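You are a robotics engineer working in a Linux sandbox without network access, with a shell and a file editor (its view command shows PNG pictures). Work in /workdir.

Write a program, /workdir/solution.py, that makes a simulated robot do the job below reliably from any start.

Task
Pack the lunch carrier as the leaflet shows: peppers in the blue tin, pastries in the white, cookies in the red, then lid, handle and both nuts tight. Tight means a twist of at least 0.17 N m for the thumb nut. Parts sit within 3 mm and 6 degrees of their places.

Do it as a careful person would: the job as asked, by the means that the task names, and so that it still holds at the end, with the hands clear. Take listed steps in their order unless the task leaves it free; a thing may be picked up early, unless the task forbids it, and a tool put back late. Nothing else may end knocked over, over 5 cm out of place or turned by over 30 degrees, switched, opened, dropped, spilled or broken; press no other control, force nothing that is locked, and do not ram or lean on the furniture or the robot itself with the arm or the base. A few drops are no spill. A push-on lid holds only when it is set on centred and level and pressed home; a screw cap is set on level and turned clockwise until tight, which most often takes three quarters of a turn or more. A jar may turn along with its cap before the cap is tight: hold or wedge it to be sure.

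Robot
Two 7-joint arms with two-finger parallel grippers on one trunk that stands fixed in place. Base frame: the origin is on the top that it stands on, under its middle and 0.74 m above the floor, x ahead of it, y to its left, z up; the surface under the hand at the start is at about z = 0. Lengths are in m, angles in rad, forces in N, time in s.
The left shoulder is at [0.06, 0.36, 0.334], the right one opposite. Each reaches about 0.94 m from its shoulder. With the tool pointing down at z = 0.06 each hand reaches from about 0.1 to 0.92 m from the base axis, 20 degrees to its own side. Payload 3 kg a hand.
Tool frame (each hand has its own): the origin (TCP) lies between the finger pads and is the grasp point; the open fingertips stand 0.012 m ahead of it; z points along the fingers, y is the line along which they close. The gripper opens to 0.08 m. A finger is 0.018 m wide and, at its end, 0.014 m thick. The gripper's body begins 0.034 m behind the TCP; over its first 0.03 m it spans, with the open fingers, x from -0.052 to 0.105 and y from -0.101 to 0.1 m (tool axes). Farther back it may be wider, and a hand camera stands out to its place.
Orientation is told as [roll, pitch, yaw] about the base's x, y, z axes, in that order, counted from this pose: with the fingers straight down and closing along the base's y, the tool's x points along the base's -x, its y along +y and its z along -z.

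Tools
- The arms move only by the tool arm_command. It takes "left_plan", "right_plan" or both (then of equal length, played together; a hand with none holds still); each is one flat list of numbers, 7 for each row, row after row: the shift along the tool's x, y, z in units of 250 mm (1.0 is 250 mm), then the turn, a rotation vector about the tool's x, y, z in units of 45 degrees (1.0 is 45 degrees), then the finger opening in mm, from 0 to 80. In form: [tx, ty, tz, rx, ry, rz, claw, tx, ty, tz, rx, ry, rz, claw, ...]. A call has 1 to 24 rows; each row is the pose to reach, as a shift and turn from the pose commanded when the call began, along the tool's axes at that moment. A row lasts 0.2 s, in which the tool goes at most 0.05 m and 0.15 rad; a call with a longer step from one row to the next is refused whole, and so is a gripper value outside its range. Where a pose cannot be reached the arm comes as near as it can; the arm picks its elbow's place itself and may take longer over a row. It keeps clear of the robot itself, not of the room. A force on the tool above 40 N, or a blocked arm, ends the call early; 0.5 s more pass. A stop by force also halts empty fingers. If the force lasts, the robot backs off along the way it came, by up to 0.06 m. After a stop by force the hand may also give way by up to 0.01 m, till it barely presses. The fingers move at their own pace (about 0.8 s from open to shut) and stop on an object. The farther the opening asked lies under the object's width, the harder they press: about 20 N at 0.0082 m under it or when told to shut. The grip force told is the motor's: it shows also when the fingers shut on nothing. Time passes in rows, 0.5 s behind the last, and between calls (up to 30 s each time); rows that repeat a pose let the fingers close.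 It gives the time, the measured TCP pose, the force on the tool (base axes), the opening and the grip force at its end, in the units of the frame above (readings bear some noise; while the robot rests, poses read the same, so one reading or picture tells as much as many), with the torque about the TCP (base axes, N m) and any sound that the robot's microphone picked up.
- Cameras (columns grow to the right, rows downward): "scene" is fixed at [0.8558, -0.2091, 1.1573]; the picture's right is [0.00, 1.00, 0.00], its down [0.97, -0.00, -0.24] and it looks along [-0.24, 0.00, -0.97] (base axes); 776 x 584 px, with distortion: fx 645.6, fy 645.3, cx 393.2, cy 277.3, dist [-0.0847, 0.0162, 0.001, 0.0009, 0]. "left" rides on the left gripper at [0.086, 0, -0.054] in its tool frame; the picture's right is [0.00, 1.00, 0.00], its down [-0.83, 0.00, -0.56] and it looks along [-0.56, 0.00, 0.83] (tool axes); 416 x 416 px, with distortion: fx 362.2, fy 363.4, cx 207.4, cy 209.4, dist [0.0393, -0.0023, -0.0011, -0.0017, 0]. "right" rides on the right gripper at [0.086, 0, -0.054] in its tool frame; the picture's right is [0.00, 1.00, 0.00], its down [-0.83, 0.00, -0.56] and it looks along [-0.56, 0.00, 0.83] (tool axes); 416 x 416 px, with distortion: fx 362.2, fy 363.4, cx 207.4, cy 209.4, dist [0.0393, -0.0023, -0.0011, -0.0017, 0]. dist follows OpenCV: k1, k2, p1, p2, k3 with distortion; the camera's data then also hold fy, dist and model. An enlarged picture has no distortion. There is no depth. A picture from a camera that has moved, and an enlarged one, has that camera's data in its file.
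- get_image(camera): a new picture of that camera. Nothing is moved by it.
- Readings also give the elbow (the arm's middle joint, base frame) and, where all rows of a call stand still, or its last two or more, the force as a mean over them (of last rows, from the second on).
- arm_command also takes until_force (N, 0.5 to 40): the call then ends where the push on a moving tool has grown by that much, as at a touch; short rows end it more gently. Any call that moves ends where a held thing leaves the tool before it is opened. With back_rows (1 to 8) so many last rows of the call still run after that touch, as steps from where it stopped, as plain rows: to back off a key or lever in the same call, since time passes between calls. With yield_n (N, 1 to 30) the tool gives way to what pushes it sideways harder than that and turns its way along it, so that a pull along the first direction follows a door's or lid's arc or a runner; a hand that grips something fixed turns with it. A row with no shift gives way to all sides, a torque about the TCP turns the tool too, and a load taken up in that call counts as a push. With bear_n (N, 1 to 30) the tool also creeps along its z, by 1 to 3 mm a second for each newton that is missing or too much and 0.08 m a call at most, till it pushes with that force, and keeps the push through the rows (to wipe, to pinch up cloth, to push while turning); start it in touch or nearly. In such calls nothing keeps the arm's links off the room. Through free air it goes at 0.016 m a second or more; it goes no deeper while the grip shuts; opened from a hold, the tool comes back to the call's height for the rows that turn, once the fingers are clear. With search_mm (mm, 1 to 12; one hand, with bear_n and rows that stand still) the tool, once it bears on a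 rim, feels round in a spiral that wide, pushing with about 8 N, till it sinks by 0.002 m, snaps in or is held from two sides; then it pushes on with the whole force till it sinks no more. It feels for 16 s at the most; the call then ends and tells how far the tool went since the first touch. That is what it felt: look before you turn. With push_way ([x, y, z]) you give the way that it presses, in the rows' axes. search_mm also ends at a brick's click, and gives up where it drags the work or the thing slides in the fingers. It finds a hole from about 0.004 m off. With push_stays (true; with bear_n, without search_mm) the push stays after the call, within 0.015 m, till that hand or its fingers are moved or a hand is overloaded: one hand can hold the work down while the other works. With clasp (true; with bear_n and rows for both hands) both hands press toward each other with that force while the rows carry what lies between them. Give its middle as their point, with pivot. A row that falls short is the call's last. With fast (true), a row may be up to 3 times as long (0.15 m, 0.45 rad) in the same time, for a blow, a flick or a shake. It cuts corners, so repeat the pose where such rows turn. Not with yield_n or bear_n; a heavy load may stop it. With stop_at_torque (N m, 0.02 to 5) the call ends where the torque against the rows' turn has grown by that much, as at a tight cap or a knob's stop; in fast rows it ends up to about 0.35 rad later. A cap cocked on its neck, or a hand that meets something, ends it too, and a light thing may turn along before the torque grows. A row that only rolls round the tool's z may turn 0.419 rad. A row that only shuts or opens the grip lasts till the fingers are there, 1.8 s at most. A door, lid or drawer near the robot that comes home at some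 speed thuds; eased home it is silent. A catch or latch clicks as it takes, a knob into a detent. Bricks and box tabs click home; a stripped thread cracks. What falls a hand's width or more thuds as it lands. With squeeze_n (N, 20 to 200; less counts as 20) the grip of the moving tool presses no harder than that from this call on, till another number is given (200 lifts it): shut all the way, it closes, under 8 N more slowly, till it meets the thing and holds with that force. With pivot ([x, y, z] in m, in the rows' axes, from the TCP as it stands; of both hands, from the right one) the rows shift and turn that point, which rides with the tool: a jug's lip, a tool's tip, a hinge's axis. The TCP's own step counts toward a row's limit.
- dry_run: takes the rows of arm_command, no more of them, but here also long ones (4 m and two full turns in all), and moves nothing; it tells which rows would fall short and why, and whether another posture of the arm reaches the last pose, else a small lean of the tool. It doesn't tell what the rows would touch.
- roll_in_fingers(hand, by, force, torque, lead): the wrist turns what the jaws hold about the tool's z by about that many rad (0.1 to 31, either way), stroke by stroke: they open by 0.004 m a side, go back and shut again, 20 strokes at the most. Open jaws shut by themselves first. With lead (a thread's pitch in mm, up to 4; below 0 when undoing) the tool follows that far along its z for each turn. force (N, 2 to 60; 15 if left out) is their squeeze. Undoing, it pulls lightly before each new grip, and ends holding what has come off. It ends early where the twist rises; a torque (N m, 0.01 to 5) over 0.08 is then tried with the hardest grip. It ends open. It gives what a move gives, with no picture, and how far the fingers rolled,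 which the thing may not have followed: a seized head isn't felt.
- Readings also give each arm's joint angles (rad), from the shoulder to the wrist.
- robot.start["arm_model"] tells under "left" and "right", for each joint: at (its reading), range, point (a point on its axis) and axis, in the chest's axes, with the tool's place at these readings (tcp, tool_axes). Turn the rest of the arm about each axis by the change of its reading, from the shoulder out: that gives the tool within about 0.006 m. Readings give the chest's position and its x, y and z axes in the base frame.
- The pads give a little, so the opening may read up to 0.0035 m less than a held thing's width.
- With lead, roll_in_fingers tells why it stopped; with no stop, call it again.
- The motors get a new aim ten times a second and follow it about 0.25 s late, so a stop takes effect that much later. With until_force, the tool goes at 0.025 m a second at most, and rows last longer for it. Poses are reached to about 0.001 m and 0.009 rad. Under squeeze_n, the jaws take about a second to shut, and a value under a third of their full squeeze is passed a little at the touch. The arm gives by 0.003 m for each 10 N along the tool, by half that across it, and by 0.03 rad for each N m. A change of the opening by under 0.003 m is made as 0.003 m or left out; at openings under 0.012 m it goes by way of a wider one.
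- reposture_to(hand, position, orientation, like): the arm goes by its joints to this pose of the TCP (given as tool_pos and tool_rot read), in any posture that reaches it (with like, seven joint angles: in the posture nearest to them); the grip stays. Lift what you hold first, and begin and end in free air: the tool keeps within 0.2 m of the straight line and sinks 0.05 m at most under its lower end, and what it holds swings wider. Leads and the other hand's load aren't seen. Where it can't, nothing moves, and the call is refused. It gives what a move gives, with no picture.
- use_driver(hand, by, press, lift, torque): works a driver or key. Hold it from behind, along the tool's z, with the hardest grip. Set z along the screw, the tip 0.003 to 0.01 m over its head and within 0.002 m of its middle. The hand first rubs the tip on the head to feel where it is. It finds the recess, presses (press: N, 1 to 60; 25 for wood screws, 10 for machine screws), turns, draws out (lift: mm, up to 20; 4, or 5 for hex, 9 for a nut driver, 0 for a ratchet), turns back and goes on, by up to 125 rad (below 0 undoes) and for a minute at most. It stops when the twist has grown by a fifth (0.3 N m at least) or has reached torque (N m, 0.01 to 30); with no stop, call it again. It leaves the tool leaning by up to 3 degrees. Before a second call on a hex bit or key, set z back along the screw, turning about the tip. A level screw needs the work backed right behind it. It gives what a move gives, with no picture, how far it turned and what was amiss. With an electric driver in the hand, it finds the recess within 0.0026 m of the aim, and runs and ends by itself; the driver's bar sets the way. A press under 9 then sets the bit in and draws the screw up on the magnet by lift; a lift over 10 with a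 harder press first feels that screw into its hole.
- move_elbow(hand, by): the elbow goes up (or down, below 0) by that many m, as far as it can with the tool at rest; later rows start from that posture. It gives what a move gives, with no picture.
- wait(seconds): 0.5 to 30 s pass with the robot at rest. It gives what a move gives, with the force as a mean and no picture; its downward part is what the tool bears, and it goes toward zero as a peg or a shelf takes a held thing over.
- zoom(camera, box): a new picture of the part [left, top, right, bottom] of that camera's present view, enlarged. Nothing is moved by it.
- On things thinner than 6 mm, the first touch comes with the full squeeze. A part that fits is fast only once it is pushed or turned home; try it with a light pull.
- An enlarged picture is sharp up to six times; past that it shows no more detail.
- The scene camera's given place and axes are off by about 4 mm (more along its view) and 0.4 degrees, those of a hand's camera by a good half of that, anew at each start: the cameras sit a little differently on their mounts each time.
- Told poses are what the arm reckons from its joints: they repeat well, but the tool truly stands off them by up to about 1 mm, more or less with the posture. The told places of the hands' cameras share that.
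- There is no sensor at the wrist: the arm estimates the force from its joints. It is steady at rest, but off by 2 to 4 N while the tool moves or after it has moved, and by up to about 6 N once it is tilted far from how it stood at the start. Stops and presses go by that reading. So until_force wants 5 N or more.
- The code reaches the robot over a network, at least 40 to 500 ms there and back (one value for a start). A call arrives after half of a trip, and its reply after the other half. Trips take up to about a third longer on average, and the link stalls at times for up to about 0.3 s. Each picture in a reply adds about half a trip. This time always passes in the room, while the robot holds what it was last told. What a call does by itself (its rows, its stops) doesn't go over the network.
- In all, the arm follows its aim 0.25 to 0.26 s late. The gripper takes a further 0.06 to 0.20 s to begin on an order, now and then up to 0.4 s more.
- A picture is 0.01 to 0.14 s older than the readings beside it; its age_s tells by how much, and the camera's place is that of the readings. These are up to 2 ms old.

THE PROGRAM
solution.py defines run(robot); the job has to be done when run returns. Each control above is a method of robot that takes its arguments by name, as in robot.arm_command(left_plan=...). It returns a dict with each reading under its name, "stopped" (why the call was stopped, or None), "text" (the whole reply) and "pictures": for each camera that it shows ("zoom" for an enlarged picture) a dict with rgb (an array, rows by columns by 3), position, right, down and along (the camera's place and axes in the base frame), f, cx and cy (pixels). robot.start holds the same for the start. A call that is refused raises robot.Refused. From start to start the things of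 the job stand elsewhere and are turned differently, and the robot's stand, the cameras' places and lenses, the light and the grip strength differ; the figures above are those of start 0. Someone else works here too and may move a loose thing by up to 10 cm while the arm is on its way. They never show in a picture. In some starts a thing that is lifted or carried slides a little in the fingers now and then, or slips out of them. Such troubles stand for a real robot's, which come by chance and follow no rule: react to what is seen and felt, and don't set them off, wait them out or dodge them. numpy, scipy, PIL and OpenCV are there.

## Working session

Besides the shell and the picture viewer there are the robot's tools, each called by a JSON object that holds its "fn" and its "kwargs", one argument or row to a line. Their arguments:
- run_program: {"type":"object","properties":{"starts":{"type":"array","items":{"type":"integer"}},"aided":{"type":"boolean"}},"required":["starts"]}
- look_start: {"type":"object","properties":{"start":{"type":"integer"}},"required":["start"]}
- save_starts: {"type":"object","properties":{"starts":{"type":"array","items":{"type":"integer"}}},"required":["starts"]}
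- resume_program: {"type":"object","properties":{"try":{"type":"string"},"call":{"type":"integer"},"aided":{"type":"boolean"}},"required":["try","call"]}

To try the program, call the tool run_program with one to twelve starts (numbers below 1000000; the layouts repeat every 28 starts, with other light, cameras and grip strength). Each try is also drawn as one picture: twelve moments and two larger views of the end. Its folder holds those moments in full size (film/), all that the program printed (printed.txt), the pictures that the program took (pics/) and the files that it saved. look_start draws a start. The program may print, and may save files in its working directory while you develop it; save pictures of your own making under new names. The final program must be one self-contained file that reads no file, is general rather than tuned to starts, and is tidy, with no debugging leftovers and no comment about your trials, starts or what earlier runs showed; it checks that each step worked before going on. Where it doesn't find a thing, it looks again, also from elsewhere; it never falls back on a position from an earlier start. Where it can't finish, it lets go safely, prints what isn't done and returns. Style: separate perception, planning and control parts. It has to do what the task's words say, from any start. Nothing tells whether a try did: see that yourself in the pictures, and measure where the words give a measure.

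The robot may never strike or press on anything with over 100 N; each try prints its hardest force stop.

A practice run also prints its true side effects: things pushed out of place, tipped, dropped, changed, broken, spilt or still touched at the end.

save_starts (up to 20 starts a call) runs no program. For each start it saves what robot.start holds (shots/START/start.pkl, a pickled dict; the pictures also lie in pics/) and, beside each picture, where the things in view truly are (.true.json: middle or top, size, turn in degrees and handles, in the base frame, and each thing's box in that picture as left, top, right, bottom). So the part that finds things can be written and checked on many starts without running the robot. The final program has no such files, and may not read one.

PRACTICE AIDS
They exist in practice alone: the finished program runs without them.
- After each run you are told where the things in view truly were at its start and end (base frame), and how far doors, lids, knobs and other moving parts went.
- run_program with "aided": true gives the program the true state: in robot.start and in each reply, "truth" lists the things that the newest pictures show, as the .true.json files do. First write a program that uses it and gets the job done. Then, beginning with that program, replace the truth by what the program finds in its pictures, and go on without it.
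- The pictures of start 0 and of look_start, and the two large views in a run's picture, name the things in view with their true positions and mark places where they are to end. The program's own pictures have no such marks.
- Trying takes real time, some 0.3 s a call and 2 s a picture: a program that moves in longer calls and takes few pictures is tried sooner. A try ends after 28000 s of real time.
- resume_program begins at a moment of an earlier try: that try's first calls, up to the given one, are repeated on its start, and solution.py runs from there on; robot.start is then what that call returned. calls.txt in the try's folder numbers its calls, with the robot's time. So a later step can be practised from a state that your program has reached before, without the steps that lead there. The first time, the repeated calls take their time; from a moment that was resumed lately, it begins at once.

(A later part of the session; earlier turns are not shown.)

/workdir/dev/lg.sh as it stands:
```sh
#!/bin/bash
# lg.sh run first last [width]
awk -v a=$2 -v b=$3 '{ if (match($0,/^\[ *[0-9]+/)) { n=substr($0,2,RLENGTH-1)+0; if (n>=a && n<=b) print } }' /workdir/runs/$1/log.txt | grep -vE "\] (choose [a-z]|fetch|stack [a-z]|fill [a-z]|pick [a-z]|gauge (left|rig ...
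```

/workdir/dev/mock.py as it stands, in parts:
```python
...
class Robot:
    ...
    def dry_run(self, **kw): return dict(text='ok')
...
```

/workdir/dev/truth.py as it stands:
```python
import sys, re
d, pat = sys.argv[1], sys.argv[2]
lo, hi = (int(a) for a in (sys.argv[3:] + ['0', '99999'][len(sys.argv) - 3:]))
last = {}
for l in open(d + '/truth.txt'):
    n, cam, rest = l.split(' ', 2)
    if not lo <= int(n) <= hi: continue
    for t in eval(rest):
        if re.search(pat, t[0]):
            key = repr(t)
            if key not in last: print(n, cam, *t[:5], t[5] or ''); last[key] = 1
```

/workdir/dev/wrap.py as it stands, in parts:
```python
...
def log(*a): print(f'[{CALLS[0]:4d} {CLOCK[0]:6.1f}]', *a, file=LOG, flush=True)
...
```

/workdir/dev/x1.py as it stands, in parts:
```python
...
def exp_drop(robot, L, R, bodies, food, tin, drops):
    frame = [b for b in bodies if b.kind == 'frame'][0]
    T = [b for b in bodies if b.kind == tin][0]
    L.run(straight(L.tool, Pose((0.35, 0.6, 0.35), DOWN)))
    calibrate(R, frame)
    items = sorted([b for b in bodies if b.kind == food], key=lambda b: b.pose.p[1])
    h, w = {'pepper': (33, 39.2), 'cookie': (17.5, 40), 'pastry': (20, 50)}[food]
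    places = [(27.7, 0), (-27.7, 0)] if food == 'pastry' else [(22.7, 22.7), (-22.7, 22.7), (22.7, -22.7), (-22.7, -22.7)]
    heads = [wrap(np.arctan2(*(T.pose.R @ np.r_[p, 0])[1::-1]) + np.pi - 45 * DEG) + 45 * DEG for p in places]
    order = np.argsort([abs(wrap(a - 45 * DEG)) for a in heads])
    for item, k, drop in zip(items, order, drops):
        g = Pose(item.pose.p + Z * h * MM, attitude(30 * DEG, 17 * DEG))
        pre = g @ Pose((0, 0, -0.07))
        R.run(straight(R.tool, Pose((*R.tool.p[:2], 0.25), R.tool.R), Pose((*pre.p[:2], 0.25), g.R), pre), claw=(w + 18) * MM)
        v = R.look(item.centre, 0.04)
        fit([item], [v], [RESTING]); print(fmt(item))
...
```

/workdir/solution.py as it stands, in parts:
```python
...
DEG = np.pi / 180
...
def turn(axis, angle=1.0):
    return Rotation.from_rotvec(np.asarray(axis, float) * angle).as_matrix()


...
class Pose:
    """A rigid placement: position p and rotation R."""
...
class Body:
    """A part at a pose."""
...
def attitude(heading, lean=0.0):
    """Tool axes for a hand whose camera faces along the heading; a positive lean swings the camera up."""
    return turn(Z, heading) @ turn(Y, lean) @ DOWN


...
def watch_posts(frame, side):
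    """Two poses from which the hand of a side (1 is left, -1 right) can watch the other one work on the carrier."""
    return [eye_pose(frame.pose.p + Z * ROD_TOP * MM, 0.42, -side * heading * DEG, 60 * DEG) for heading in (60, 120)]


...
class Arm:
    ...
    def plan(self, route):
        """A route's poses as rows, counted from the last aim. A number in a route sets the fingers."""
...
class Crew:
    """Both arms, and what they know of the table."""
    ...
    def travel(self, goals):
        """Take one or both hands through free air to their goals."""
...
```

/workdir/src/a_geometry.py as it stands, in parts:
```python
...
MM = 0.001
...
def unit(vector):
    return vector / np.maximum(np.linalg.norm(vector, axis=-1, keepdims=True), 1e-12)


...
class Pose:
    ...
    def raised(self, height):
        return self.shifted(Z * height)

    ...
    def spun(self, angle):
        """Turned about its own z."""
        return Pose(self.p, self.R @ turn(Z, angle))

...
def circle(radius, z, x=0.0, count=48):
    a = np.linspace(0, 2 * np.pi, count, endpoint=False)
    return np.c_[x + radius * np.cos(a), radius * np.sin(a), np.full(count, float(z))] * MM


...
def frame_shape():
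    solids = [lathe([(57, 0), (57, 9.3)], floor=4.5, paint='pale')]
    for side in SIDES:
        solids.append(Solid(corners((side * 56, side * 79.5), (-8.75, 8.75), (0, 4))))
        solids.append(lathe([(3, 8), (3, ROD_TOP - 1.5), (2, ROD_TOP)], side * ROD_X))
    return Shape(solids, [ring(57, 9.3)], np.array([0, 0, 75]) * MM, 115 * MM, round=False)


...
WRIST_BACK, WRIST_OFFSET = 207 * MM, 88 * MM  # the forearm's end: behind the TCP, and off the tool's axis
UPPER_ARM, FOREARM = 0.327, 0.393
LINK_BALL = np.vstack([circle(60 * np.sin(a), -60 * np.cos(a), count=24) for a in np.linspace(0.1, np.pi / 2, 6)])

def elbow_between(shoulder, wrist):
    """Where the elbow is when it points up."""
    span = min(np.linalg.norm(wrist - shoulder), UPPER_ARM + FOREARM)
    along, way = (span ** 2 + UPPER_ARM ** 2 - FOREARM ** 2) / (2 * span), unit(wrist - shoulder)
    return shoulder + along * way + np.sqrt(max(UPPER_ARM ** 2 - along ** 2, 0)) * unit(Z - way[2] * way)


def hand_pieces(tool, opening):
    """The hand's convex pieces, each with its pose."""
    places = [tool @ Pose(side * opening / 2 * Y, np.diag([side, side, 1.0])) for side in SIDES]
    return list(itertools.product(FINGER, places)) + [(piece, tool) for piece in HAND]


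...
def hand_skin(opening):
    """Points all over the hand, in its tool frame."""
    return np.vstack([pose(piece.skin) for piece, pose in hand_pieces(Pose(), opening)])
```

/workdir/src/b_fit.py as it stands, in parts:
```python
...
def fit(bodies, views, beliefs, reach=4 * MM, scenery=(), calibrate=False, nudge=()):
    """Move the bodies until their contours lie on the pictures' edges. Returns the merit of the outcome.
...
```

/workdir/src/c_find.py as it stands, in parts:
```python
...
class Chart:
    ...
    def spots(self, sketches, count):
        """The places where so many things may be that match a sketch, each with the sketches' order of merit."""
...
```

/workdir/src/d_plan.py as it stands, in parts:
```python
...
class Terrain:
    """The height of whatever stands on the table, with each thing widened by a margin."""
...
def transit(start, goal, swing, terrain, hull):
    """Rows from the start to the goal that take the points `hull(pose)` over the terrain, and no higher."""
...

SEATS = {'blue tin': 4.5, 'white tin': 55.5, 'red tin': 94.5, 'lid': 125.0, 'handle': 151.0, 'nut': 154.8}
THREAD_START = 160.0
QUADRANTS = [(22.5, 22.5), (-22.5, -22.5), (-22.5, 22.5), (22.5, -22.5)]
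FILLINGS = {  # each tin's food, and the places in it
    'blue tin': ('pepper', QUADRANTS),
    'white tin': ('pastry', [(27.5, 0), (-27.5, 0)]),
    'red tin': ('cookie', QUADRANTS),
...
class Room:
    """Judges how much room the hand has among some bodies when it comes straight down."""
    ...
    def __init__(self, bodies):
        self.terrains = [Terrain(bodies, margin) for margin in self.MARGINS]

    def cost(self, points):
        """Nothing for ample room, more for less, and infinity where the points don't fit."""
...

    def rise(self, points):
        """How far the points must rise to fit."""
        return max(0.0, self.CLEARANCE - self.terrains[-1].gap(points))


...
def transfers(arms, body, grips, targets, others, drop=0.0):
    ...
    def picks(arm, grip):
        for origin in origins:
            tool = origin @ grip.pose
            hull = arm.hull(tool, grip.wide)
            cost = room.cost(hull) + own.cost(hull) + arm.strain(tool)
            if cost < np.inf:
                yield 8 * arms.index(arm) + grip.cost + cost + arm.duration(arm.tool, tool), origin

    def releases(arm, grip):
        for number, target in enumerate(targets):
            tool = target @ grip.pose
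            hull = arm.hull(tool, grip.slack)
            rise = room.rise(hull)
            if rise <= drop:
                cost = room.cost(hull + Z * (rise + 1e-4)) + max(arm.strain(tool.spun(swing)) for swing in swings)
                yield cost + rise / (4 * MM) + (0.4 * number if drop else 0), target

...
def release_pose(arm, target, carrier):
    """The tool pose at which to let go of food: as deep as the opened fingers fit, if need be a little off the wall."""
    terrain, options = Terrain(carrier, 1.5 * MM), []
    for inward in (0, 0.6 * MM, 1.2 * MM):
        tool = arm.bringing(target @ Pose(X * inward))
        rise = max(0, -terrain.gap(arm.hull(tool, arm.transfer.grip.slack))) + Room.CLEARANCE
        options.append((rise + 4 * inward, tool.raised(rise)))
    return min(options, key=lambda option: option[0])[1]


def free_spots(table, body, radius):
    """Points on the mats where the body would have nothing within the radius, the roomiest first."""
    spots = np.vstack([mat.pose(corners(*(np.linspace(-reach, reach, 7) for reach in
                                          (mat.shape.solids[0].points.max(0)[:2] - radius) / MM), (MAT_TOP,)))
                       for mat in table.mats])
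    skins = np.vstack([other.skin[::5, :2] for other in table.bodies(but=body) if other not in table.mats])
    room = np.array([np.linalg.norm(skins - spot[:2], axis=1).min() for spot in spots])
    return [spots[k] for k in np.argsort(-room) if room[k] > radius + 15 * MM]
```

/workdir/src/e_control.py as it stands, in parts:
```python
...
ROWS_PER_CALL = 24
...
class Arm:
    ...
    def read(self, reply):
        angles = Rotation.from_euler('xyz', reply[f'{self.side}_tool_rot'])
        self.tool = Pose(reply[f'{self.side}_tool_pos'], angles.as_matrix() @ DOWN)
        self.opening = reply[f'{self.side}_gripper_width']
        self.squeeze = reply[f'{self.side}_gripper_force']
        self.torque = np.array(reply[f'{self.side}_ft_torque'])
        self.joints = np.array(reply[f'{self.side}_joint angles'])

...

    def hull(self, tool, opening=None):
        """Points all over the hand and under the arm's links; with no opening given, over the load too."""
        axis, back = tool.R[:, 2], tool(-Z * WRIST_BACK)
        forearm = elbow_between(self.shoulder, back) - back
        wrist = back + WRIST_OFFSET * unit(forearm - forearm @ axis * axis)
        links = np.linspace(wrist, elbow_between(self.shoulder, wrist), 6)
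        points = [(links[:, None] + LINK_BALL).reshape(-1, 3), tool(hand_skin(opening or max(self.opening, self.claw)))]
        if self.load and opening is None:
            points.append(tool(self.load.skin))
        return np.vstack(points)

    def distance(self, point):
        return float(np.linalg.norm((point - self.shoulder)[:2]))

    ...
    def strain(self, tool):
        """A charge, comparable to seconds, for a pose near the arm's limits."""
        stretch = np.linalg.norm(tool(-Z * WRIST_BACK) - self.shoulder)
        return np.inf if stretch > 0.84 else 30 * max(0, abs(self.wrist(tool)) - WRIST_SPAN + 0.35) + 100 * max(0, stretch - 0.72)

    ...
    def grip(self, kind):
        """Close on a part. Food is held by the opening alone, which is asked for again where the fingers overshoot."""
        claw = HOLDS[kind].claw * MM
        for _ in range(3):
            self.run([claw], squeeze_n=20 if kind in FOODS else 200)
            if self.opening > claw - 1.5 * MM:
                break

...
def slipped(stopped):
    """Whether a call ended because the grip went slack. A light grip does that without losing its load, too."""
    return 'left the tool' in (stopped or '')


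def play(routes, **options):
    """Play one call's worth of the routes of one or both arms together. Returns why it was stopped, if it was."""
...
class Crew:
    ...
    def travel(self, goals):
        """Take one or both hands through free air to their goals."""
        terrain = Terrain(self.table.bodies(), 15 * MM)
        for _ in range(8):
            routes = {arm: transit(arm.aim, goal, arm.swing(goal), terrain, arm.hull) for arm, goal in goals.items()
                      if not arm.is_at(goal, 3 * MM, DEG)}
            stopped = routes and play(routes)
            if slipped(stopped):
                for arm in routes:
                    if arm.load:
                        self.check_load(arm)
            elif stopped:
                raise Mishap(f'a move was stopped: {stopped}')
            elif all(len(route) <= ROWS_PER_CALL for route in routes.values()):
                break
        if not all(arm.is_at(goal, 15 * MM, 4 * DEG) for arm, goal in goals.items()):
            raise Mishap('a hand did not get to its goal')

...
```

```bash
cd /workdir; dev/lg.sh 018_start10 300 330 300; ls runs/018_start10 | head -30; sed -n 305,320p runs/018_start10/calls.txt | cut -c1-400
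```

```text
[ 301 536.1] arm {L: 4, R: 4} l [460.1 349.2 406.9] h0.0 F[ 0.7 -0.4 -2.3] Tz-0.1 w28.6/0.1 r [ 380.6 -299.5 406.9] h-0.2 F[-0.3 -0.1 1.5] Tz-0.05 w38.0/0.0 
[ 303 536.1] survey -> 
[ 304 551.4] arm {R: 6} r [402.5 -61.5 370.4] h-15.7 F[-0.4 0.1 0. ] Tz-0.12 w38.0/0.1 
[ 306 555.5] arm {R: 15} r [ 462.9 -149.1 370.1] h84.5 F[-0.5 1. 1.5] Tz-0.05 w38.0/0.0 
[ 307 555.5] fit068 confirm | handle p=[469.33 -80.72 148.84] yaw=90.2 tilt=0.6 q=0.73 d=[-0.11 0.59 -2.16] r=[-0.57 -0.02 0.37] | frame p=[469.28 -80.41 -0. ] yaw=90.2 tilt=0.0 q=0.61 d=[-0.16 0.75 -0. ] r=[0. 0. 0.37] slips [[-0.1, 0.0, 0.3], [0.2, -0.2, 0.2]] paint 1.00 cpu 2.7
[ 307 555.5] confirm -> rel [ -0.3 -0.05 151. ] want (0, 0, 151.0) error 0.3 mm 0.0 deg cpu 2.8
[ 307 555.5] packed handle
[ 307 555.5] ===== 16 nut (-70.0, 0, 154.8)
[ 307 555.5] choose -> none cpu 0.4
[ 307 555.5] rearrange nut
[ 308 575.6] arm {L: 5} l [479.9 499.4 353.5] h-0.2 F[-0.2 0.4 -0.3] Tz0.02 w28.6/0.2 
[ 310 575.6] choose -> right pick [413.86 379.79 18.5 ] h105 lean 16 release [ 431.24 -538.36 26.49] h90 lean 16 gripcost 5.0 cpu 14.9
[ 311 580.4] arm {R: 16} r [413.4 380.4 63.3] h105.1 F[-0.1 0.6 0.5] Tz0.07 w38.0/0.1 
[ 312 580.4] fit069 pick | nut p=[414.15 370.09 4.79] yaw=106.5 tilt=24.7 q=0.30 d=[-0.88 -3.33 4.24] r=[-24.64 -1.01 1.44] slips [[-0.0, 0.0, 0.0]] 
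[ 312 580.4] inspect nut
[ 313 585.5] arm {R: 19} r [ 338.6 -308.1 363.1] h60.0 F[-0.3 1.8 0.3] Tz0.06 w38.0/0.1 
[ 314 587.8] arm {L: 8} l [384.1 408.5 164.8] h-47.6 F[-0.1 0.2 -1.1] Tz0.08 w28.6/0.0 
[ 316 592.0] arm {L: 15} l [387.9 339.4 165.5] h52.8 F[-0.4 1.4 -1.1] Tz0.05 w28.6/0.2 
[ 317 592.0] inspect -> nut p=[416.14 370.94 5.15] yaw=2.0 tilt=23.9 q=0.73 cpu 0.4
[ 317 592.0] pick -> False cpu 0.6
[ 318 595.5] arm {R: 9} r [ 481. -500.6 353.8] h-0.1 F[0.3 0.8 0.4] Tz-0.07 w38.0/0.2 
[ 320 595.5] choose -> left pick [642.9 386.38 15.5 ] h90 lean 0 release [ 469.49 -150.42 170.3 ] h-90 lean 0 gripcost 0.0 cpu 0.4
[ 321 599.0] arm {L: 7} l [642.3 387.5 59.9] h89.9 F[ 1.1 0.1 -0.6] Tz-0.02 w37.4/0.0 
[ 322 599.0] fit070 pick | nut p=[642.22 387.85 0. ] yaw=90.0 tilt=0.0 q=0.75 d=[-0.68 1.47 0. ] r=[ 0. 0. -0.] slips [[0.0, -0.0, -1.8]] 
[ 323 602.7] arm {L: 3, U: 6.0} l [642.3 387.4 15.5] h89.8 F[ 0.9 0.9 -0.8] Tz-0.02 w37.4/0.2 
[ 324 604.0] arm {L: 1, sq: 200} l [642.1 387.9 15.4] h89.9 F[ 1. 1. -1.] Tz0.01 w23.8/22.2 
[ 325 605.2] arm {L: 2} l [642.4 388. 40.7] h89.9 F[ 0.7 0.6 -1.6] Tz-0.14 w23.8/23.3 
[ 326 605.2] fit071 check_load | nut p=[642.58 388.05 27.9 ] yaw=90.0 tilt=0.5 q=0.78 d=[0.14 0.07 2.6 ] r=[ 0.3 -0.36 -0. ] slips [[-0.8, -0.0, -0.6]] paint 1.00 cpu 0.1
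[ 326 605.2] pick -> True cpu 0.3
[ 327 611.0] arm {L: 24, R: 24} l [488. -99.3 224.8] h-72.0 F[ 0.2 1.2 -2.6] Tz0.03 w23.8/23.0 r [ 338.1 -307.9 363.6] h60.0 F[0. 2. 0.1] Tz0.07 w38.0/0.0 
[ 327 611.0] MISHAP in stack a hand did not get to its goal
[ 327 611.0] recover nut
[ 327 611.0] set_down left 
[ 328 614.4] arm {L: 23} l [580. 186. 115.3] h22.8 F[-0.9 0.3 -0.1] Tz-0.03 w0.0/15.6 stopped in row 14 (left hand): the held thing left the tool; 
[ 329 614.4] fit072 check_load | nut p=[579.14 185.36 101.77] yaw=22.9 tilt=0.5 q=0.17 d=[-0.82 -0.44 -0.73] r=[ 0.13 0.18 -0. ] slips [[0.0, 0.5, 0.2]] paint 0.20 cpu 0.1
[ 329 614.4] MISHAP in set_down the nut is not in the fingers
[ 329 614.4] recover nut
[ 330 616.3] arm {L: 1} l [580.4 186.2 115.6] h22.8 F[ 0.1 -0.1 -0.8] Tz-0.05 w4.0/0.1 
calls.txt
film
film.png
fit001_calibrate.jpg
fit001_calibrate.pkl
fit002_calibrate.jpg
fit002_calibrate.pkl
fit003_pick.jpg
fit003_pick.pkl
fit004_check_load.jpg
fit004_check_load.pkl
fit005_gauge.jpg
fit005_gauge.pkl
fit006_check_load.jpg
fit006_check_load.pkl
fit007_confirm.jpg
fit007_confirm.pkl
fit008_pick.jpg
fit008_pick.pkl
fit009_check_load.jpg
fit009_check_load.pkl
fit010_gauge.jpg
fit010_gauge.pkl
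fit011_confirm.jpg
fit011_confirm.pkl
fit012_pick.jpg
fit012_pick.pkl
fit013_check_load.jpg
fit013_check_load.pkl
fit014_gauge.jpg
305 551.6 s get_image
306 555.5 s arm_command
307 555.8 s get_image
308 575.6 s arm_command
309 575.9 s dry_run
310 576.2 s dry_run
311 580.4 s arm_command
312 580.6 s get_image
313 585.5 s arm_command
314 587.8 s arm_command
315 588.1 s get_image
316 592.0 s arm_command
317 592.2 s get_image
318 595.5 s arm_command
319 595.8 s dry_run
320 596.0 s dry_run
```

```bash
cd /workdir; cat > /tmp/q1.py <<'EOF'

def run(robot):
    c = Crew(robot)
    c.table.carrier = [Body('frame', Pose((0.46928, -0.08041, 0), turn(Z, 90.2 * DEG)))]
    raw = robot.arm_command
    def spy(**kw):
        r = raw(**kw)
        print([l for l in r['text'].splitlines() if not l.split(':')[0].endswith(('pos', 'rot', 'force', 'torque', 'width', 'time_s', 'axes', 'position'))], r['stopped'], np.round(r['left_tool_pos'], 3), np.round(r['right_tool_pos'], 3))
        return r
    class R:
        start = robot.start; Refused = robot.Refused; dry_run = staticmethod(robot.dry_run); arm_command = staticmethod(spy)
    for a in c.arms: a.robot = R
    c.left.claw = 0.024
    c.travel({c.left: Pose((0.6424, 0.388, 0.075), attitude(90 * DEG)), c.right: c.right.parking})
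    try:
        c.travel({c.left: Pose((0.4695, -0.1504, 0.1945), attitude(-90 * DEG)), c.right: watch_posts(c.table.frame, -1)[0]})
    except Mishap as m: print(m)
    print(robot.dry_run(left_plan=np.ravel(c.left.plan([Pose((0.4695, -0.1504, 0.1945), attitude(-90 * DEG))])).tolist())['text'])
    try: c.travel({c.left: Pose((0.4695, -0.1504, 0.1945), attitude(-90 * DEG))})
    except Mishap as m: print(m)
EOF
cat src/[a-e]_*.py /tmp/q1.py > solution.py; dev/lg.sh 018_start26 100 175 220 | grep -A22 "===== 7 " | head -60
```

```text
[ 151 283.4] ===== 7 pastry (27.5, 0, 3.0)
[ 152 289.1] arm {R: 9} r [ 327.6 -393.1 364.7] h60.1 F[-0.7 0. 0.4] Tz-0.23 w20.7/0.2 
[ 154 289.1] choose -> left pick [554.69 -21.6 29. ] h-90 lean 6 release [ 459.9 -148.67 79.5 ] h-88 lean 6 gripcost 0 cpu 0.7
[ 155 292.0] arm {L: 10} l [553.8 -22.6 74. ] h-89.9 F[-1.7 1.8 1.3] Tz-0.08 w63.1/0.1 
[ 156 292.0] fit033 pick | pastry p=[554.51 -15.62 8. ] yaw=-90.0 tilt=0.0 q=0.82 d=[-0.18 -1.01 0. ] r=[-0. -0. 0.] slips [[0.0, 0.0, -0.3]] 
[ 157 294.6] arm {L: 3, U: 6.0} l [554.9 -22.8 29.1] h-89.8 F[0.8 0.7 1.5] Tz-0.06 w63.1/0.0 
[ 158 296.1] arm {L: 1, sq: 20} l [554.6 -22.6 28.7] h-89.8 F[-0.2 0.8 0.4] Tz-0.17 w46.4/0.2 stopped in row 1 (left hand): the held thing left the tool; 
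[ 159 297.1] arm {L: 2} l [554.3 -22.6 53.9] h-89.8 F[-0.2 0.3 0.5] Tz-0.17 w46.9/1.5 
[ 160 297.1] fit034 check_load | pastry p=[554.26 -19.43 30.72] yaw=-90.0 tilt=4.4 q=0.67 d=[-0.1 -3. -2.51] r=[-4.41 -0.3 0.01] slips [[0.7, 0.7, 0.6]] paint 0.79 cpu 0.1
[ 160 297.1] pick -> True cpu 0.3
[ 161 299.9] arm {L: 6} l [ 460.6 -146.1 201.8] h-88.3 F[1. 2.1 0.9] Tz-0.08 w46.9/1.3 
[ 163 299.9] fit035 gauge | pastry p=[ 459.96 -141.04 179.56] yaw=-88.3 tilt=0.6 q=0.60 d=[-0.46 0.18 0.62] r=[-0.31 -0.51 0.16] | white tin p=[ 460.57 -168.81 55.5 ] yaw=91.4 tilt=0.0 q=0.75 d=[ 0.04 0.35 -0. ] r=[ 0. 0
[ 163 299.9] gauge -> load in tool [ 1.01 -0.44 22.8 ] nominal [ 4.77 0. 21.62] rot [-0.67 -4.63 -0.05] cpu 1.2
[ 164 306.5] arm {L: 6, U: 6.0} l [ 461.3 -146.9 89.9] h-88.4 F[0.6 0. 1. ] Tz-0.06 w46.9/0.7 
[ 165 308.3] arm {L: 1} l [ 460.6 -147.7 89.9] h-88.4 F[0. 0.1 1. ] Tz-0.02 w52.8/0.2 
[ 166 309.4] arm {L: 3} l [ 460.5 -147. 218. ] h-88.4 F[-0.4 1.7 0.1] Tz-0.16 w52.8/0.2 
[ 167 309.4] fit036 confirm | pastry p=[ 461.38 -142.41 58.5 ] yaw=-88.6 tilt=0.0 q=0.80 d=[ 1.49 -1.09 -0. ] r=[-0. -0. 0.] | white tin p=[ 460.09 -168.99 55.5 ] yaw=91.6 tilt=0.0 q=0.79 d=[-0.48 -0.18 -0. ] r=[ 0. -0. 
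[ 167 309.4] confirm -> rel [26.53 -2.06 3. ] want (27.5, 0, 3.0) error 2.3 mm 0.0 deg cpu 0.7
[ 167 309.4] packed pastry
[ 167 309.4] ===== 8 pastry (-27.5, 0, 3.0)
[ 168 314.9] arm {L: 17} l [481.6 499.8 354.8] h0.1 F[1.2 0. 1.2] Tz-0.18 w52.8/0.1 
[ 170 314.9] choose -> right pick [548.69 78.19 29. ] h150 lean 6 release [ 460.68 -189.48 79.5 ] h92 lean 6 gripcost 0 cpu 0.7
[ 171 318.8] arm {R: 15} r [546.8 77.6 71.5] h149.9 F[ 0.5 -0.1 0.3] Tz-0.01 w63.3/0.1 
```

{"fn": "run_program", "kwargs": {
  "starts": [10],
  "aided": true
}}

```text
start 10: the program ran to its end; ended at 10 s after 4 calls; force stops 0; side effects: none; picture: runs/019_start10/film.png
truly, at the start (base frame, m): carrier frame middle [0.47, -0.08, 0.082], turned 90.0 degrees; blue food tin middle [0.636, -0.246, 0.036], turned 45.0 degrees; white food tin middle [0.611, -0.514, 0.03], turned -33.0 degrees; red food tin middle [0.403, -0.296, 0.026], turned -14.0 degrees; stuffed pepper middle [0.662, 0.053, 0.029], turned -100.0 degrees; stuffed pepper middle [0.651, 0.162, 0.029], turned -125.0 degrees; stuffed pepper middle [0.639, 0.327, 0.029], turned -42.0 degrees; stuffed pepper middle [0.535, 0.308, 0.029], turned 1.0 degrees; coiled pastry middle [0.555, 0.085, 0.019], turned 90.0 degrees; coiled pastry middle [0.554, 0.196, 0.019], turned 159.0 degrees; syrup cookie middle [0.478, 0.08, 0.019], turned 90.0 degrees; syrup cookie middle [0.478, 0.158, 0.019], turned 90.0 degrees; syrup cookie middle [0.46, 0.222, 0.019], turned -154.0 degrees; syrup cookie middle [0.503, 0.387, 0.011], turned -82.0 degrees; carrier lid middle [0.411, -0.463, 0.021], turned 113.0 degrees; carrier handle middle [0.385, 0.136, 0.03], turned 108.0 degrees
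truly, at the end (base frame, m): carrier frame middle [0.47, -0.08, 0.082], turned 90.0 degrees; blue food tin middle [0.636, -0.246, 0.036], turned 45.0 degrees; white food tin middle [0.611, -0.514, 0.03], turned -33.0 degrees; red food tin middle [0.403, -0.296, 0.026], turned -14.0 degrees; stuffed pepper middle [0.662, 0.053, 0.029], turned -100.0 degrees; stuffed pepper middle [0.651, 0.162, 0.029], turned -125.0 degrees; stuffed pepper middle [0.639, 0.327, 0.029], turned -42.0 degrees; stuffed pepper middle [0.535, 0.308, 0.029], turned 1.0 degrees; coiled pastry middle [0.555, 0.085, 0.019], turned 90.0 degrees; coiled pastry middle [0.554, 0.196, 0.019], turned 159.0 degrees; syrup cookie middle [0.478, 0.08, 0.019], turned 90.0 degrees; syrup cookie middle [0.478, 0.158, 0.019], turned 90.0 degrees; syrup cookie middle [0.46, 0.222, 0.019], turned -154.0 degrees; syrup cookie middle [0.503, 0.387, 0.011], turned -82.0 degrees; carrier lid middle [0.411, -0.463, 0.021], turned 113.0 degrees; carrier handle middle [0.385, 0.136, 0.03], turned 108.0 degrees
['left_joint angles: [-0.021, 0.515, -0.026, 2.087, 0.021, 0.543, 1.513]', 'left_elbow: [0.2869, 0.3671, 0.5691]', 'right_joint angles: [-0.044, -0.346, -0.258, 2.368, -0.096, 1.108, -0.246]', 'right_elbow: [0.0269, -0.3801, 0.6581]', "left joints allow a turn about the tool's z of: [5.76, -1.222]", "right joints allow a turn about the tool's z of: [2.443, -4.189]"] None [0.643 0.388 0.075] [ 0.48  -0.5    0.354]
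['left_joint angles: [0.286, 0.576, 0.693, 1.777, -0.44, 0.955, -0.396]', 'left_elbow: [0.2611, 0.246, 0.565]', 'right_joint angles: [0.335, -1.166, -0.337, 2.936, 0.042, 1.056, -0.909]', 'right_elbow: [-0.176, -0.471, 0.5301]', "left joints allow a turn about the tool's z of: [3.491, -2.618]", "right joints allow a turn about the tool's z of: [3.665, -3.491]"] None [ 0.47  -0.146  0.195] [ 0.338 -0.308  0.364]
['left_joint angles: [0.29, 0.579, 0.693, 1.775, -0.445, 0.944, -0.403]', 'left_elbow: [0.2621, 0.2449, 0.564]', 'right_joint angles: [0.335, -1.166, -0.337, 2.936, 0.044, 1.056, -0.909]', 'right_elbow: [-0.176, -0.471, 0.5301]', "left joints allow a turn about the tool's z of: [3.491, -2.793]"] None [ 0.468 -0.15   0.194] [ 0.338 -0.308  0.364]
every row is in reach
```

```bash
cd /workdir; python3 - <<'EOF'
import re
def sub(path, old, new):
    s = open(path).read()
    assert s.count(old) == 1, (path, old, s.count(old))
    open(path, 'w').write(s.replace(old, new))
A, B, C, D, E, F = [f'src/{n}.py' for n in ('a_geometry', 'b_fit', 'c_find', 'd_plan', 'e_control', 'f_job')]
sub(A, "floor=4.5, paint='pale'", "floor=4.3, paint='pale'")
sub(A, "LINK_BALL = np.vstack([circle(60 * np.sin(a), -60 * np.cos(a), count=24) for a in np.linspace(0.1, np.pi / 2, 6)])",
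       "LINK_BALL = np.vstack([circle(55 * np.sin(a), -55 * np.cos(a), count=24) for a in np.linspace(0.1, np.pi / 2, 6)])")
sub(A, '''def hand_pieces(tool, opening):''', '''def link_skin(shoulder, tool):
    """Points on the underside of the wrist and the forearm. The more the hand leans, the lower they may hang."""
    axis, back = tool.R[:, 2], tool(-Z * WRIST_BACK)
    forearm = elbow_between(shoulder, back) - back
    offset = unit(forearm - forearm @ axis * axis)
    wrist, across = back + WRIST_OFFSET * offset, np.cross(axis, offset) * 32 * MM
    middles = np.vstack([wrist - across, wrist + across, np.linspace(wrist, elbow_between(shoulder, wrist), 8)])
    return (middles[:, None] + LINK_BALL).reshape(-1, 3) - Z * 40 * MM * np.linalg.norm(axis[:2])


def hand_pieces(tool, opening):''')
sub(D, """SEATS = {'blue tin': 4.5, 'white tin': 55.5, 'red tin': 94.5, 'lid': 125.0, 'handle': 151.0, 'nut': 154.8}
THREAD_START = 160.0
QUADRANTS = [(22.5, 22.5), (-22.5, -22.5), (-22.5, 22.5), (22.5, -22.5)]""",
"""SEATS = {'blue tin': 4.3, 'white tin': 54.2, 'red tin': 92.2, 'lid': 122.0, 'handle': 148.0, 'nut': 151.8}
THREAD_START, PITCH = 158.0, 1.0
QUADRANTS = [(22.7, 22.7), (-22.7, -22.7), (-22.7, 22.7), (22.7, -22.7)]""")
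sub(D, "[(27.5, 0), (-27.5, 0)]", "[(27.7, 0), (-27.7, 0)]")
sub(D, """        self.terrains = [Terrain(bodies, margin) for margin in self.MARGINS]
""", """        self.terrains = [Terrain(bodies, margin) for margin in self.MARGINS]
        self.rough = Terrain(bodies, 12 * MM)
""")
sub(D, '''    def rise(self, points):
        """How far the points must rise to fit."""''', '''    def link_cost(self, points):
        """The same for the arm's links, whose place is known only roughly."""
        gap = self.rough.gap(points)
        return np.inf if gap < 0 else max(0.0, 10 - gap / (3 * MM))

    def rise(self, points):
        """How far the points must rise to fit."""''')
sub(D, """            hull = arm.hull(tool, grip.wide)
            cost = room.cost(hull) + own.cost(hull) + arm.strain(tool)
""", """            hand = tool(hand_skin(grip.wide))
            cost = room.cost(hand) + own.cost(hand) + room.link_cost(link_skin(arm.shoulder, tool)) + arm.strain(tool)
""")
sub(D, """            hull = arm.hull(tool, grip.slack)
            rise = room.rise(hull)
            if rise <= drop:
                cost = room.cost(hull + Z * (rise + 1e-4)) + max(arm.strain(tool.spun(swing)) for swing in swings)
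""", """            hand = tool(hand_skin(grip.slack))
            rise = room.rise(hand)
            if rise <= drop:
                cost = room.cost(hand + Z * (rise + 1e-4)) + room.link_cost(link_skin(arm.shoulder, tool.raised(rise)))
                cost += max(arm.strain(tool.spun(swing)) for swing in swings)
""")
sub(D, "rise = max(0, -terrain.gap(arm.hull(tool, arm.transfer.grip.slack))) + Room.CLEARANCE",
       "rise = max(0, -terrain.gap(tool(hand_skin(arm.transfer.grip.slack)))) + Room.CLEARANCE")
sub(D, '''    """Points on the mats where the body would have nothing within the radius, the roomiest first."""''',
       '''    """Points on the mats where the body would have nothing within the radius; roomy and near ones come first."""''')
sub(D, """    return [spots[k] for k in np.argsort(-room) if room[k] > radius + 15 * MM]""",
"""    off_carrier, off_body = (np.linalg.norm((spots - other.centre)[:, :2], axis=1) for other in (table.frame, body))
    merit = np.minimum(room, radius + 60 * MM) + 0.3 * np.minimum(off_carrier, 0.22) - 0.12 * off_body
    return [spots[k] for k in np.argsort(-merit) if room[k] > radius + 15 * MM]""")
s = open(E).read()
a, b = s.index("    def hull(self"), s.index("    def distance(self, point)")
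s = s[:a] + '''    def hull(self, tool):
        """Points all over the hand and its load, and under the arm's links."""
        points = [tool(hand_skin(max(self.opening, self.claw))), link_skin(self.shoulder, tool)]
        return np.vstack(points + ([tool(self.load.skin)] if self.load else []))

''' + s[b:]
open(E, 'w').write(s)
sub(E, """        for _ in range(8):
            routes = {arm: transit(""", """        for _ in range(6):
            routes = {arm: transit(""")
sub(E, """            stopped = routes and play(routes)
            if slipped(stopped):""", """            if not routes:
                break
            stopped = play(routes)
            if slipped(stopped):""")
sub(E, """            elif all(len(route) <= ROWS_PER_CALL for route in routes.values()):
                break
""", "")
EOF
grep -n "is_at(goal, 3" -B4 -A16 src/e_control.py; grep -h "w[0-9.]*/[0-9.]* *$" runs/018_start*/log.txt | head -0; python3 - <<'EOF'
import re,glob
# finger readings after each lift, by kind
for f in sorted(glob.glob('/workdir/runs/018_start*/log.txt')):
    L=open(f).read().splitlines(); out=[]
    for i,l in enumerate(L):
        m=re.search(r'check_load \| (\w+( tin)?) .*q=([\d.]+).*paint ([\d.]+)',l)
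        if m:
            w=re.search(r'w([\d.]+)/([\d.]+)',L[i-1])
            out.append(f"{m.group(1)[:5]}:{w.group(1) if w else '?'}/{w.group(2) if w else '?'} q{m.group(3)} p{m.group(4)}")
    print(f[-20:], '; '.join(out))
EOF
```

```text
208-        """Take one or both hands through free air to their goals."""
209-        terrain = Terrain(self.table.bodies(), 15 * MM)
210-        for _ in range(6):
211-            routes = {arm: transit(arm.aim, goal, arm.swing(goal), terrain, arm.hull) for arm, goal in goals.items()
212:                      if not arm.is_at(goal, 3 * MM, DEG)}
213-            if not routes:
214-                break
215-            stopped = play(routes)
216-            if slipped(stopped):
217-                for arm in routes:
218-                    if arm.load:
219-                        self.check_load(arm)
220-            elif stopped:
221-                raise Mishap(f'a move was stopped: {stopped}')
222-        if not all(arm.is_at(goal, 15 * MM, 4 * DEG) for arm, goal in goals.items()):
223-            raise Mishap('a hand did not get to its goal')
224-
225-    def post(self, arm):
226-        return min(watch_posts(self.table.frame, arm.sign), key=lambda post: arm.duration(arm.tool, post))
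227-
228-    def make_way(self, arm, points):
s/018_start0/log.txt blue :3.9/19.8 q0.83 p1.00; blue :3.9/20.0 q0.83 p1.00; peppe:37.8/5.5 q0.76 p1.00; peppe:37.7/5.7 q0.76 p1.00; peppe:37.8/5.8 q0.86 p1.00; peppe:37.8/5.7 q0.78 p1.00; peppe:37.7/5.9 q0.78 p1.00; peppe:37.8/6.1 q0.76 p1.00; peppe:37.8/6.2 q0.79 p1.00; peppe:37.7/5.8 q0.80 p0.65; peppe:37.8/6.4 q0.79 p1.00
/018_start10/log.txt blue :3.8/22.8 q0.89 p1.00; blue :3.8/22.9 q0.87 p1.00; peppe:37.1/6.8 q0.70 p1.00; peppe:37.1/8.0 q0.75 p1.00; peppe:37.1/7.5 q0.71 p1.00; peppe:37.1/7.6 q0.72 p1.00; white:3.8/23.1 q0.91 p1.00; white:3.8/23.1 q0.91 p1.00; pastr:46.6/1.4 q0.67 p1.00; pastr:47.3/1.4 q0.83 p1.00; red t:4.0/23.6 q0.86 p1.00; red t:3.8/23.4 q0.94 p1.00; cooki:38.4/3.8 q0.72 p1.00; cooki:38.4/6.5 q0.75 p1.00; cooki:38.2/6.3 q0.80 p1.00; cooki:38.2/4.6 q0.58 p1.00; lid:25.0/23.1 q0.59 p1.00; lid:25.0/23.0 q0.77 p1.00; handl:15.5/23.1 q0.60 p1.00; handl:15.5/22.8 q0.60 p1.00; nut:23.8/23.3 q0.78 p1.00; nut:0.0/15.6 q0.17 p0.20; nut:22.7/23.0 q0.50 p1.00; nut:22.7/22.9 q0.52 p1.00
/018_start20/log.txt blue :3.9/23.2 q0.86 p1.00; blue :3.9/23.3 q0.89 p1.00; peppe:37.3/8.6 q0.74 p1.00; peppe:37.3/8.1 q0.62 p1.00; peppe:37.3/8.1 q0.75 p1.00; peppe:37.5/7.1 q0.76 p1.00; white:3.9/23.1 q0.90 p1.00; white:3.9/22.5 q0.93 p1.00; pastr:47.4/1.2 q0.75 p1.00; pastr:47.1/1.8 q0.82 p1.00; red t:3.9/23.8 q0.94 p0.95; red t:3.9/23.4 q0.91 p1.00; cooki:38.4/3.3 q0.83 p1.00; cooki:38.4/6.0 q0.76 p1.00; cooki:38.4/2.2 q0.82 p1.00; cooki:38.0/2.8 q0.85 p1.00; lid:25.1/22.4 q0.69 p1.00; lid:25.1/23.0 q0.79 p1.00; handl:15.4/23.0 q0.61 p1.00; handl:15.4/23.0 q0.65 p1.00; nut:23.9/22.9 q0.87 p1.00; nut:23.9/22.6 q0.81 p0.46; nut:23.9/22.5 q0.87 p1.00; nut:23.9/22.9 q0.86 p1.00; nut:23.0/23.4 q0.78 p1.00
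/018_start26/log.txt blue :3.6/29.9 q0.91 p1.00; blue :3.4/30.4 q0.87 p1.00; peppe:37.0/10.1 q0.73 p1.00; peppe:37.0/9.9 q0.67 p1.00; peppe:36.9/11.8 q0.73 p1.00; peppe:37.0/9.3 q0.72 p1.00; white:7.8/0.0 q0.39 p1.00; white:0.0/21.2 q0.38 p1.00; white:3.8/30.1 q0.76 p1.00; white:3.8/30.1 q0.93 p1.00; pastr:46.9/1.5 q0.67 p0.79; pastr:46.2/1.5 q0.80 p1.00; red t:4.0/30.1 q0.93 p1.00; red t:4.0/29.8 q0.95 p1.00; cooki:38.6/7.9 q0.68 p1.00; cooki:38.6/6.0 q0.78 p1.00; cooki:38.6/6.5 q0.79 p1.00; cooki:38.6/8.7 q0.80 p1.00; lid:24.9/30.1 q0.62 p1.00; lid:24.9/30.4 q0.77 p1.00; handl:15.4/29.6 q0.54 p1.00; handl:15.4/29.7 q0.56 p1.00; nut:24.1/29.7 q0.78 p0.66; nut:24.1/29.6 q0.89 p1.00; nut:23.9/29.9 q0.76 p0.97; nut:23.9/30.2 q0.87 p1.00; nut:22.6/29.6 q0.88 p1.00; nut:22.6/30.1 q0.87 p1.00
```

```bash
cd /workdir; grep -n "w7.8/0.0" -B8 -A10 runs/018_start26/log.txt | cut -c1-260; python3 dev/truth.py runs/018_start10 nut 320 400 | tail -12 | cut -c1-250
```

```text
166-[ 105  203.5] choose white tin   
167-[ 106  206.6]     arm {'left_plan': 7} l [592.2  59.5 363.7] h-120.2 F[-1.2 -0.7 -0.1] Tz0.03 w42.2/0.0  
168-[ 108  206.6] choose -> right pick [ 672.72 -499.24   47.  ] h142 lean 0 release [ 515.65 -166.66   94.5 ] h92 lean 0 gripcost 0.0 cpu 0.3
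169-[ 108  206.6] pick white tin 
170-[ 109  209.6]     arm {'right_plan': 7} r [ 674.2 -498.1  117.6] h142.3 F[0.1 0.6 0.3] Tz-0.14 w21.5/0.1  
171-[ 110  209.6]  fit024 pick | white tin p=[ 638.48 -543.42    8.  ] yaw=142.6 tilt=0.0 q=0.73 d=[-0.04 -0.08  0.  ] r=[0.   0.   0.36] slips [[-0.0, 0.0, -1.0]] 
172-[ 111  213.4]     arm {'right_plan': 4, 'until_force': 6.0} r [ 673.1 -498.2   46.7] h142.8 F[-0.1  0.   0.5] Tz-0.01 w21.5/0.0  
173-[ 112  214.4]     arm {'right_plan': 1, 'squeeze_n': 200} r [ 673.1 -498.3   46.7] h142.8 F[-0.1  0.3  0.8] Tz0.0 w3.8/30.8  
174:[ 113  215.4]     arm {'right_plan': 2} r [ 673.3 -498.7   72.5] h142.8 F[-0.9  0.1 -0.7] Tz-0.11 w7.8/0.0  
175-[ 114  215.4]  fit025 check_load | white tin p=[ 635.34 -538.75   34.66] yaw=142.4 tilt=2.6 q=0.39 d=[-3.61  2.73  1.11] r=[ 2.17  0.74 -0.12] slips [[0.9, -0.6, -0.3]] paint 1.00 cpu 0.2
176-[ 114  215.4] pick -> True cpu 0.4
177-[ 115  216.5]     arm {'right_plan': 10} r [ 668.9 -490.7   76.9] h141.2 F[-0.2  0.4  0.2] Tz-0.04 w0.0/21.2 stopped in row 1 (right hand): the held thing left the tool; the commanded pose is now the measured one 
178-[ 116  216.5]  fit026 check_load | white tin p=[ 635.27 -534.31   36.75] yaw=140.8 tilt=2.3 q=0.38 d=[ 3.7 -3.  -2.4] r=[-2.5  -2.85 -0.12] slips [[-0.8, 0.8, 0.6]] paint 1.00 cpu 0.2
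179-[ 117  219.4]     arm {'right_plan': 10} r [ 515.7 -170.5  215.8] h92.0 F[ 1.3 -1.   0.4] Tz-0.18 w0.0/20.9  
180-[ 119  222.0]     arm {'left_plan': 9} l [328.6  59.9 363.6] h-60.1 F[-0.4  0.3  1. ] Tz-0.23 w42.2/0.2  
181-[ 120  222.0] gauge right  frame
182-[ 120  222.0]  fit027 gauge | white tin p=[ 461.42 -176.12  178.63] yaw=91.7 tilt=4.3 q=0.10 d=[ 0.47 -1.06  1.99] r=[-0.01 -1.78  0.  ] | frame p=[ 459.82 -167.73   -0.  ] yaw=91.6 tilt=0.0 q=0.74 d=[-0.05  0.49  0.  ] r=[ 0.  0. -0.] slips [[-0.8, 0.4, -
183-[ 120  222.0] MISHAP in gauge the white tin is not in the fingers
184-[ 120  222.0] recover white tin
```

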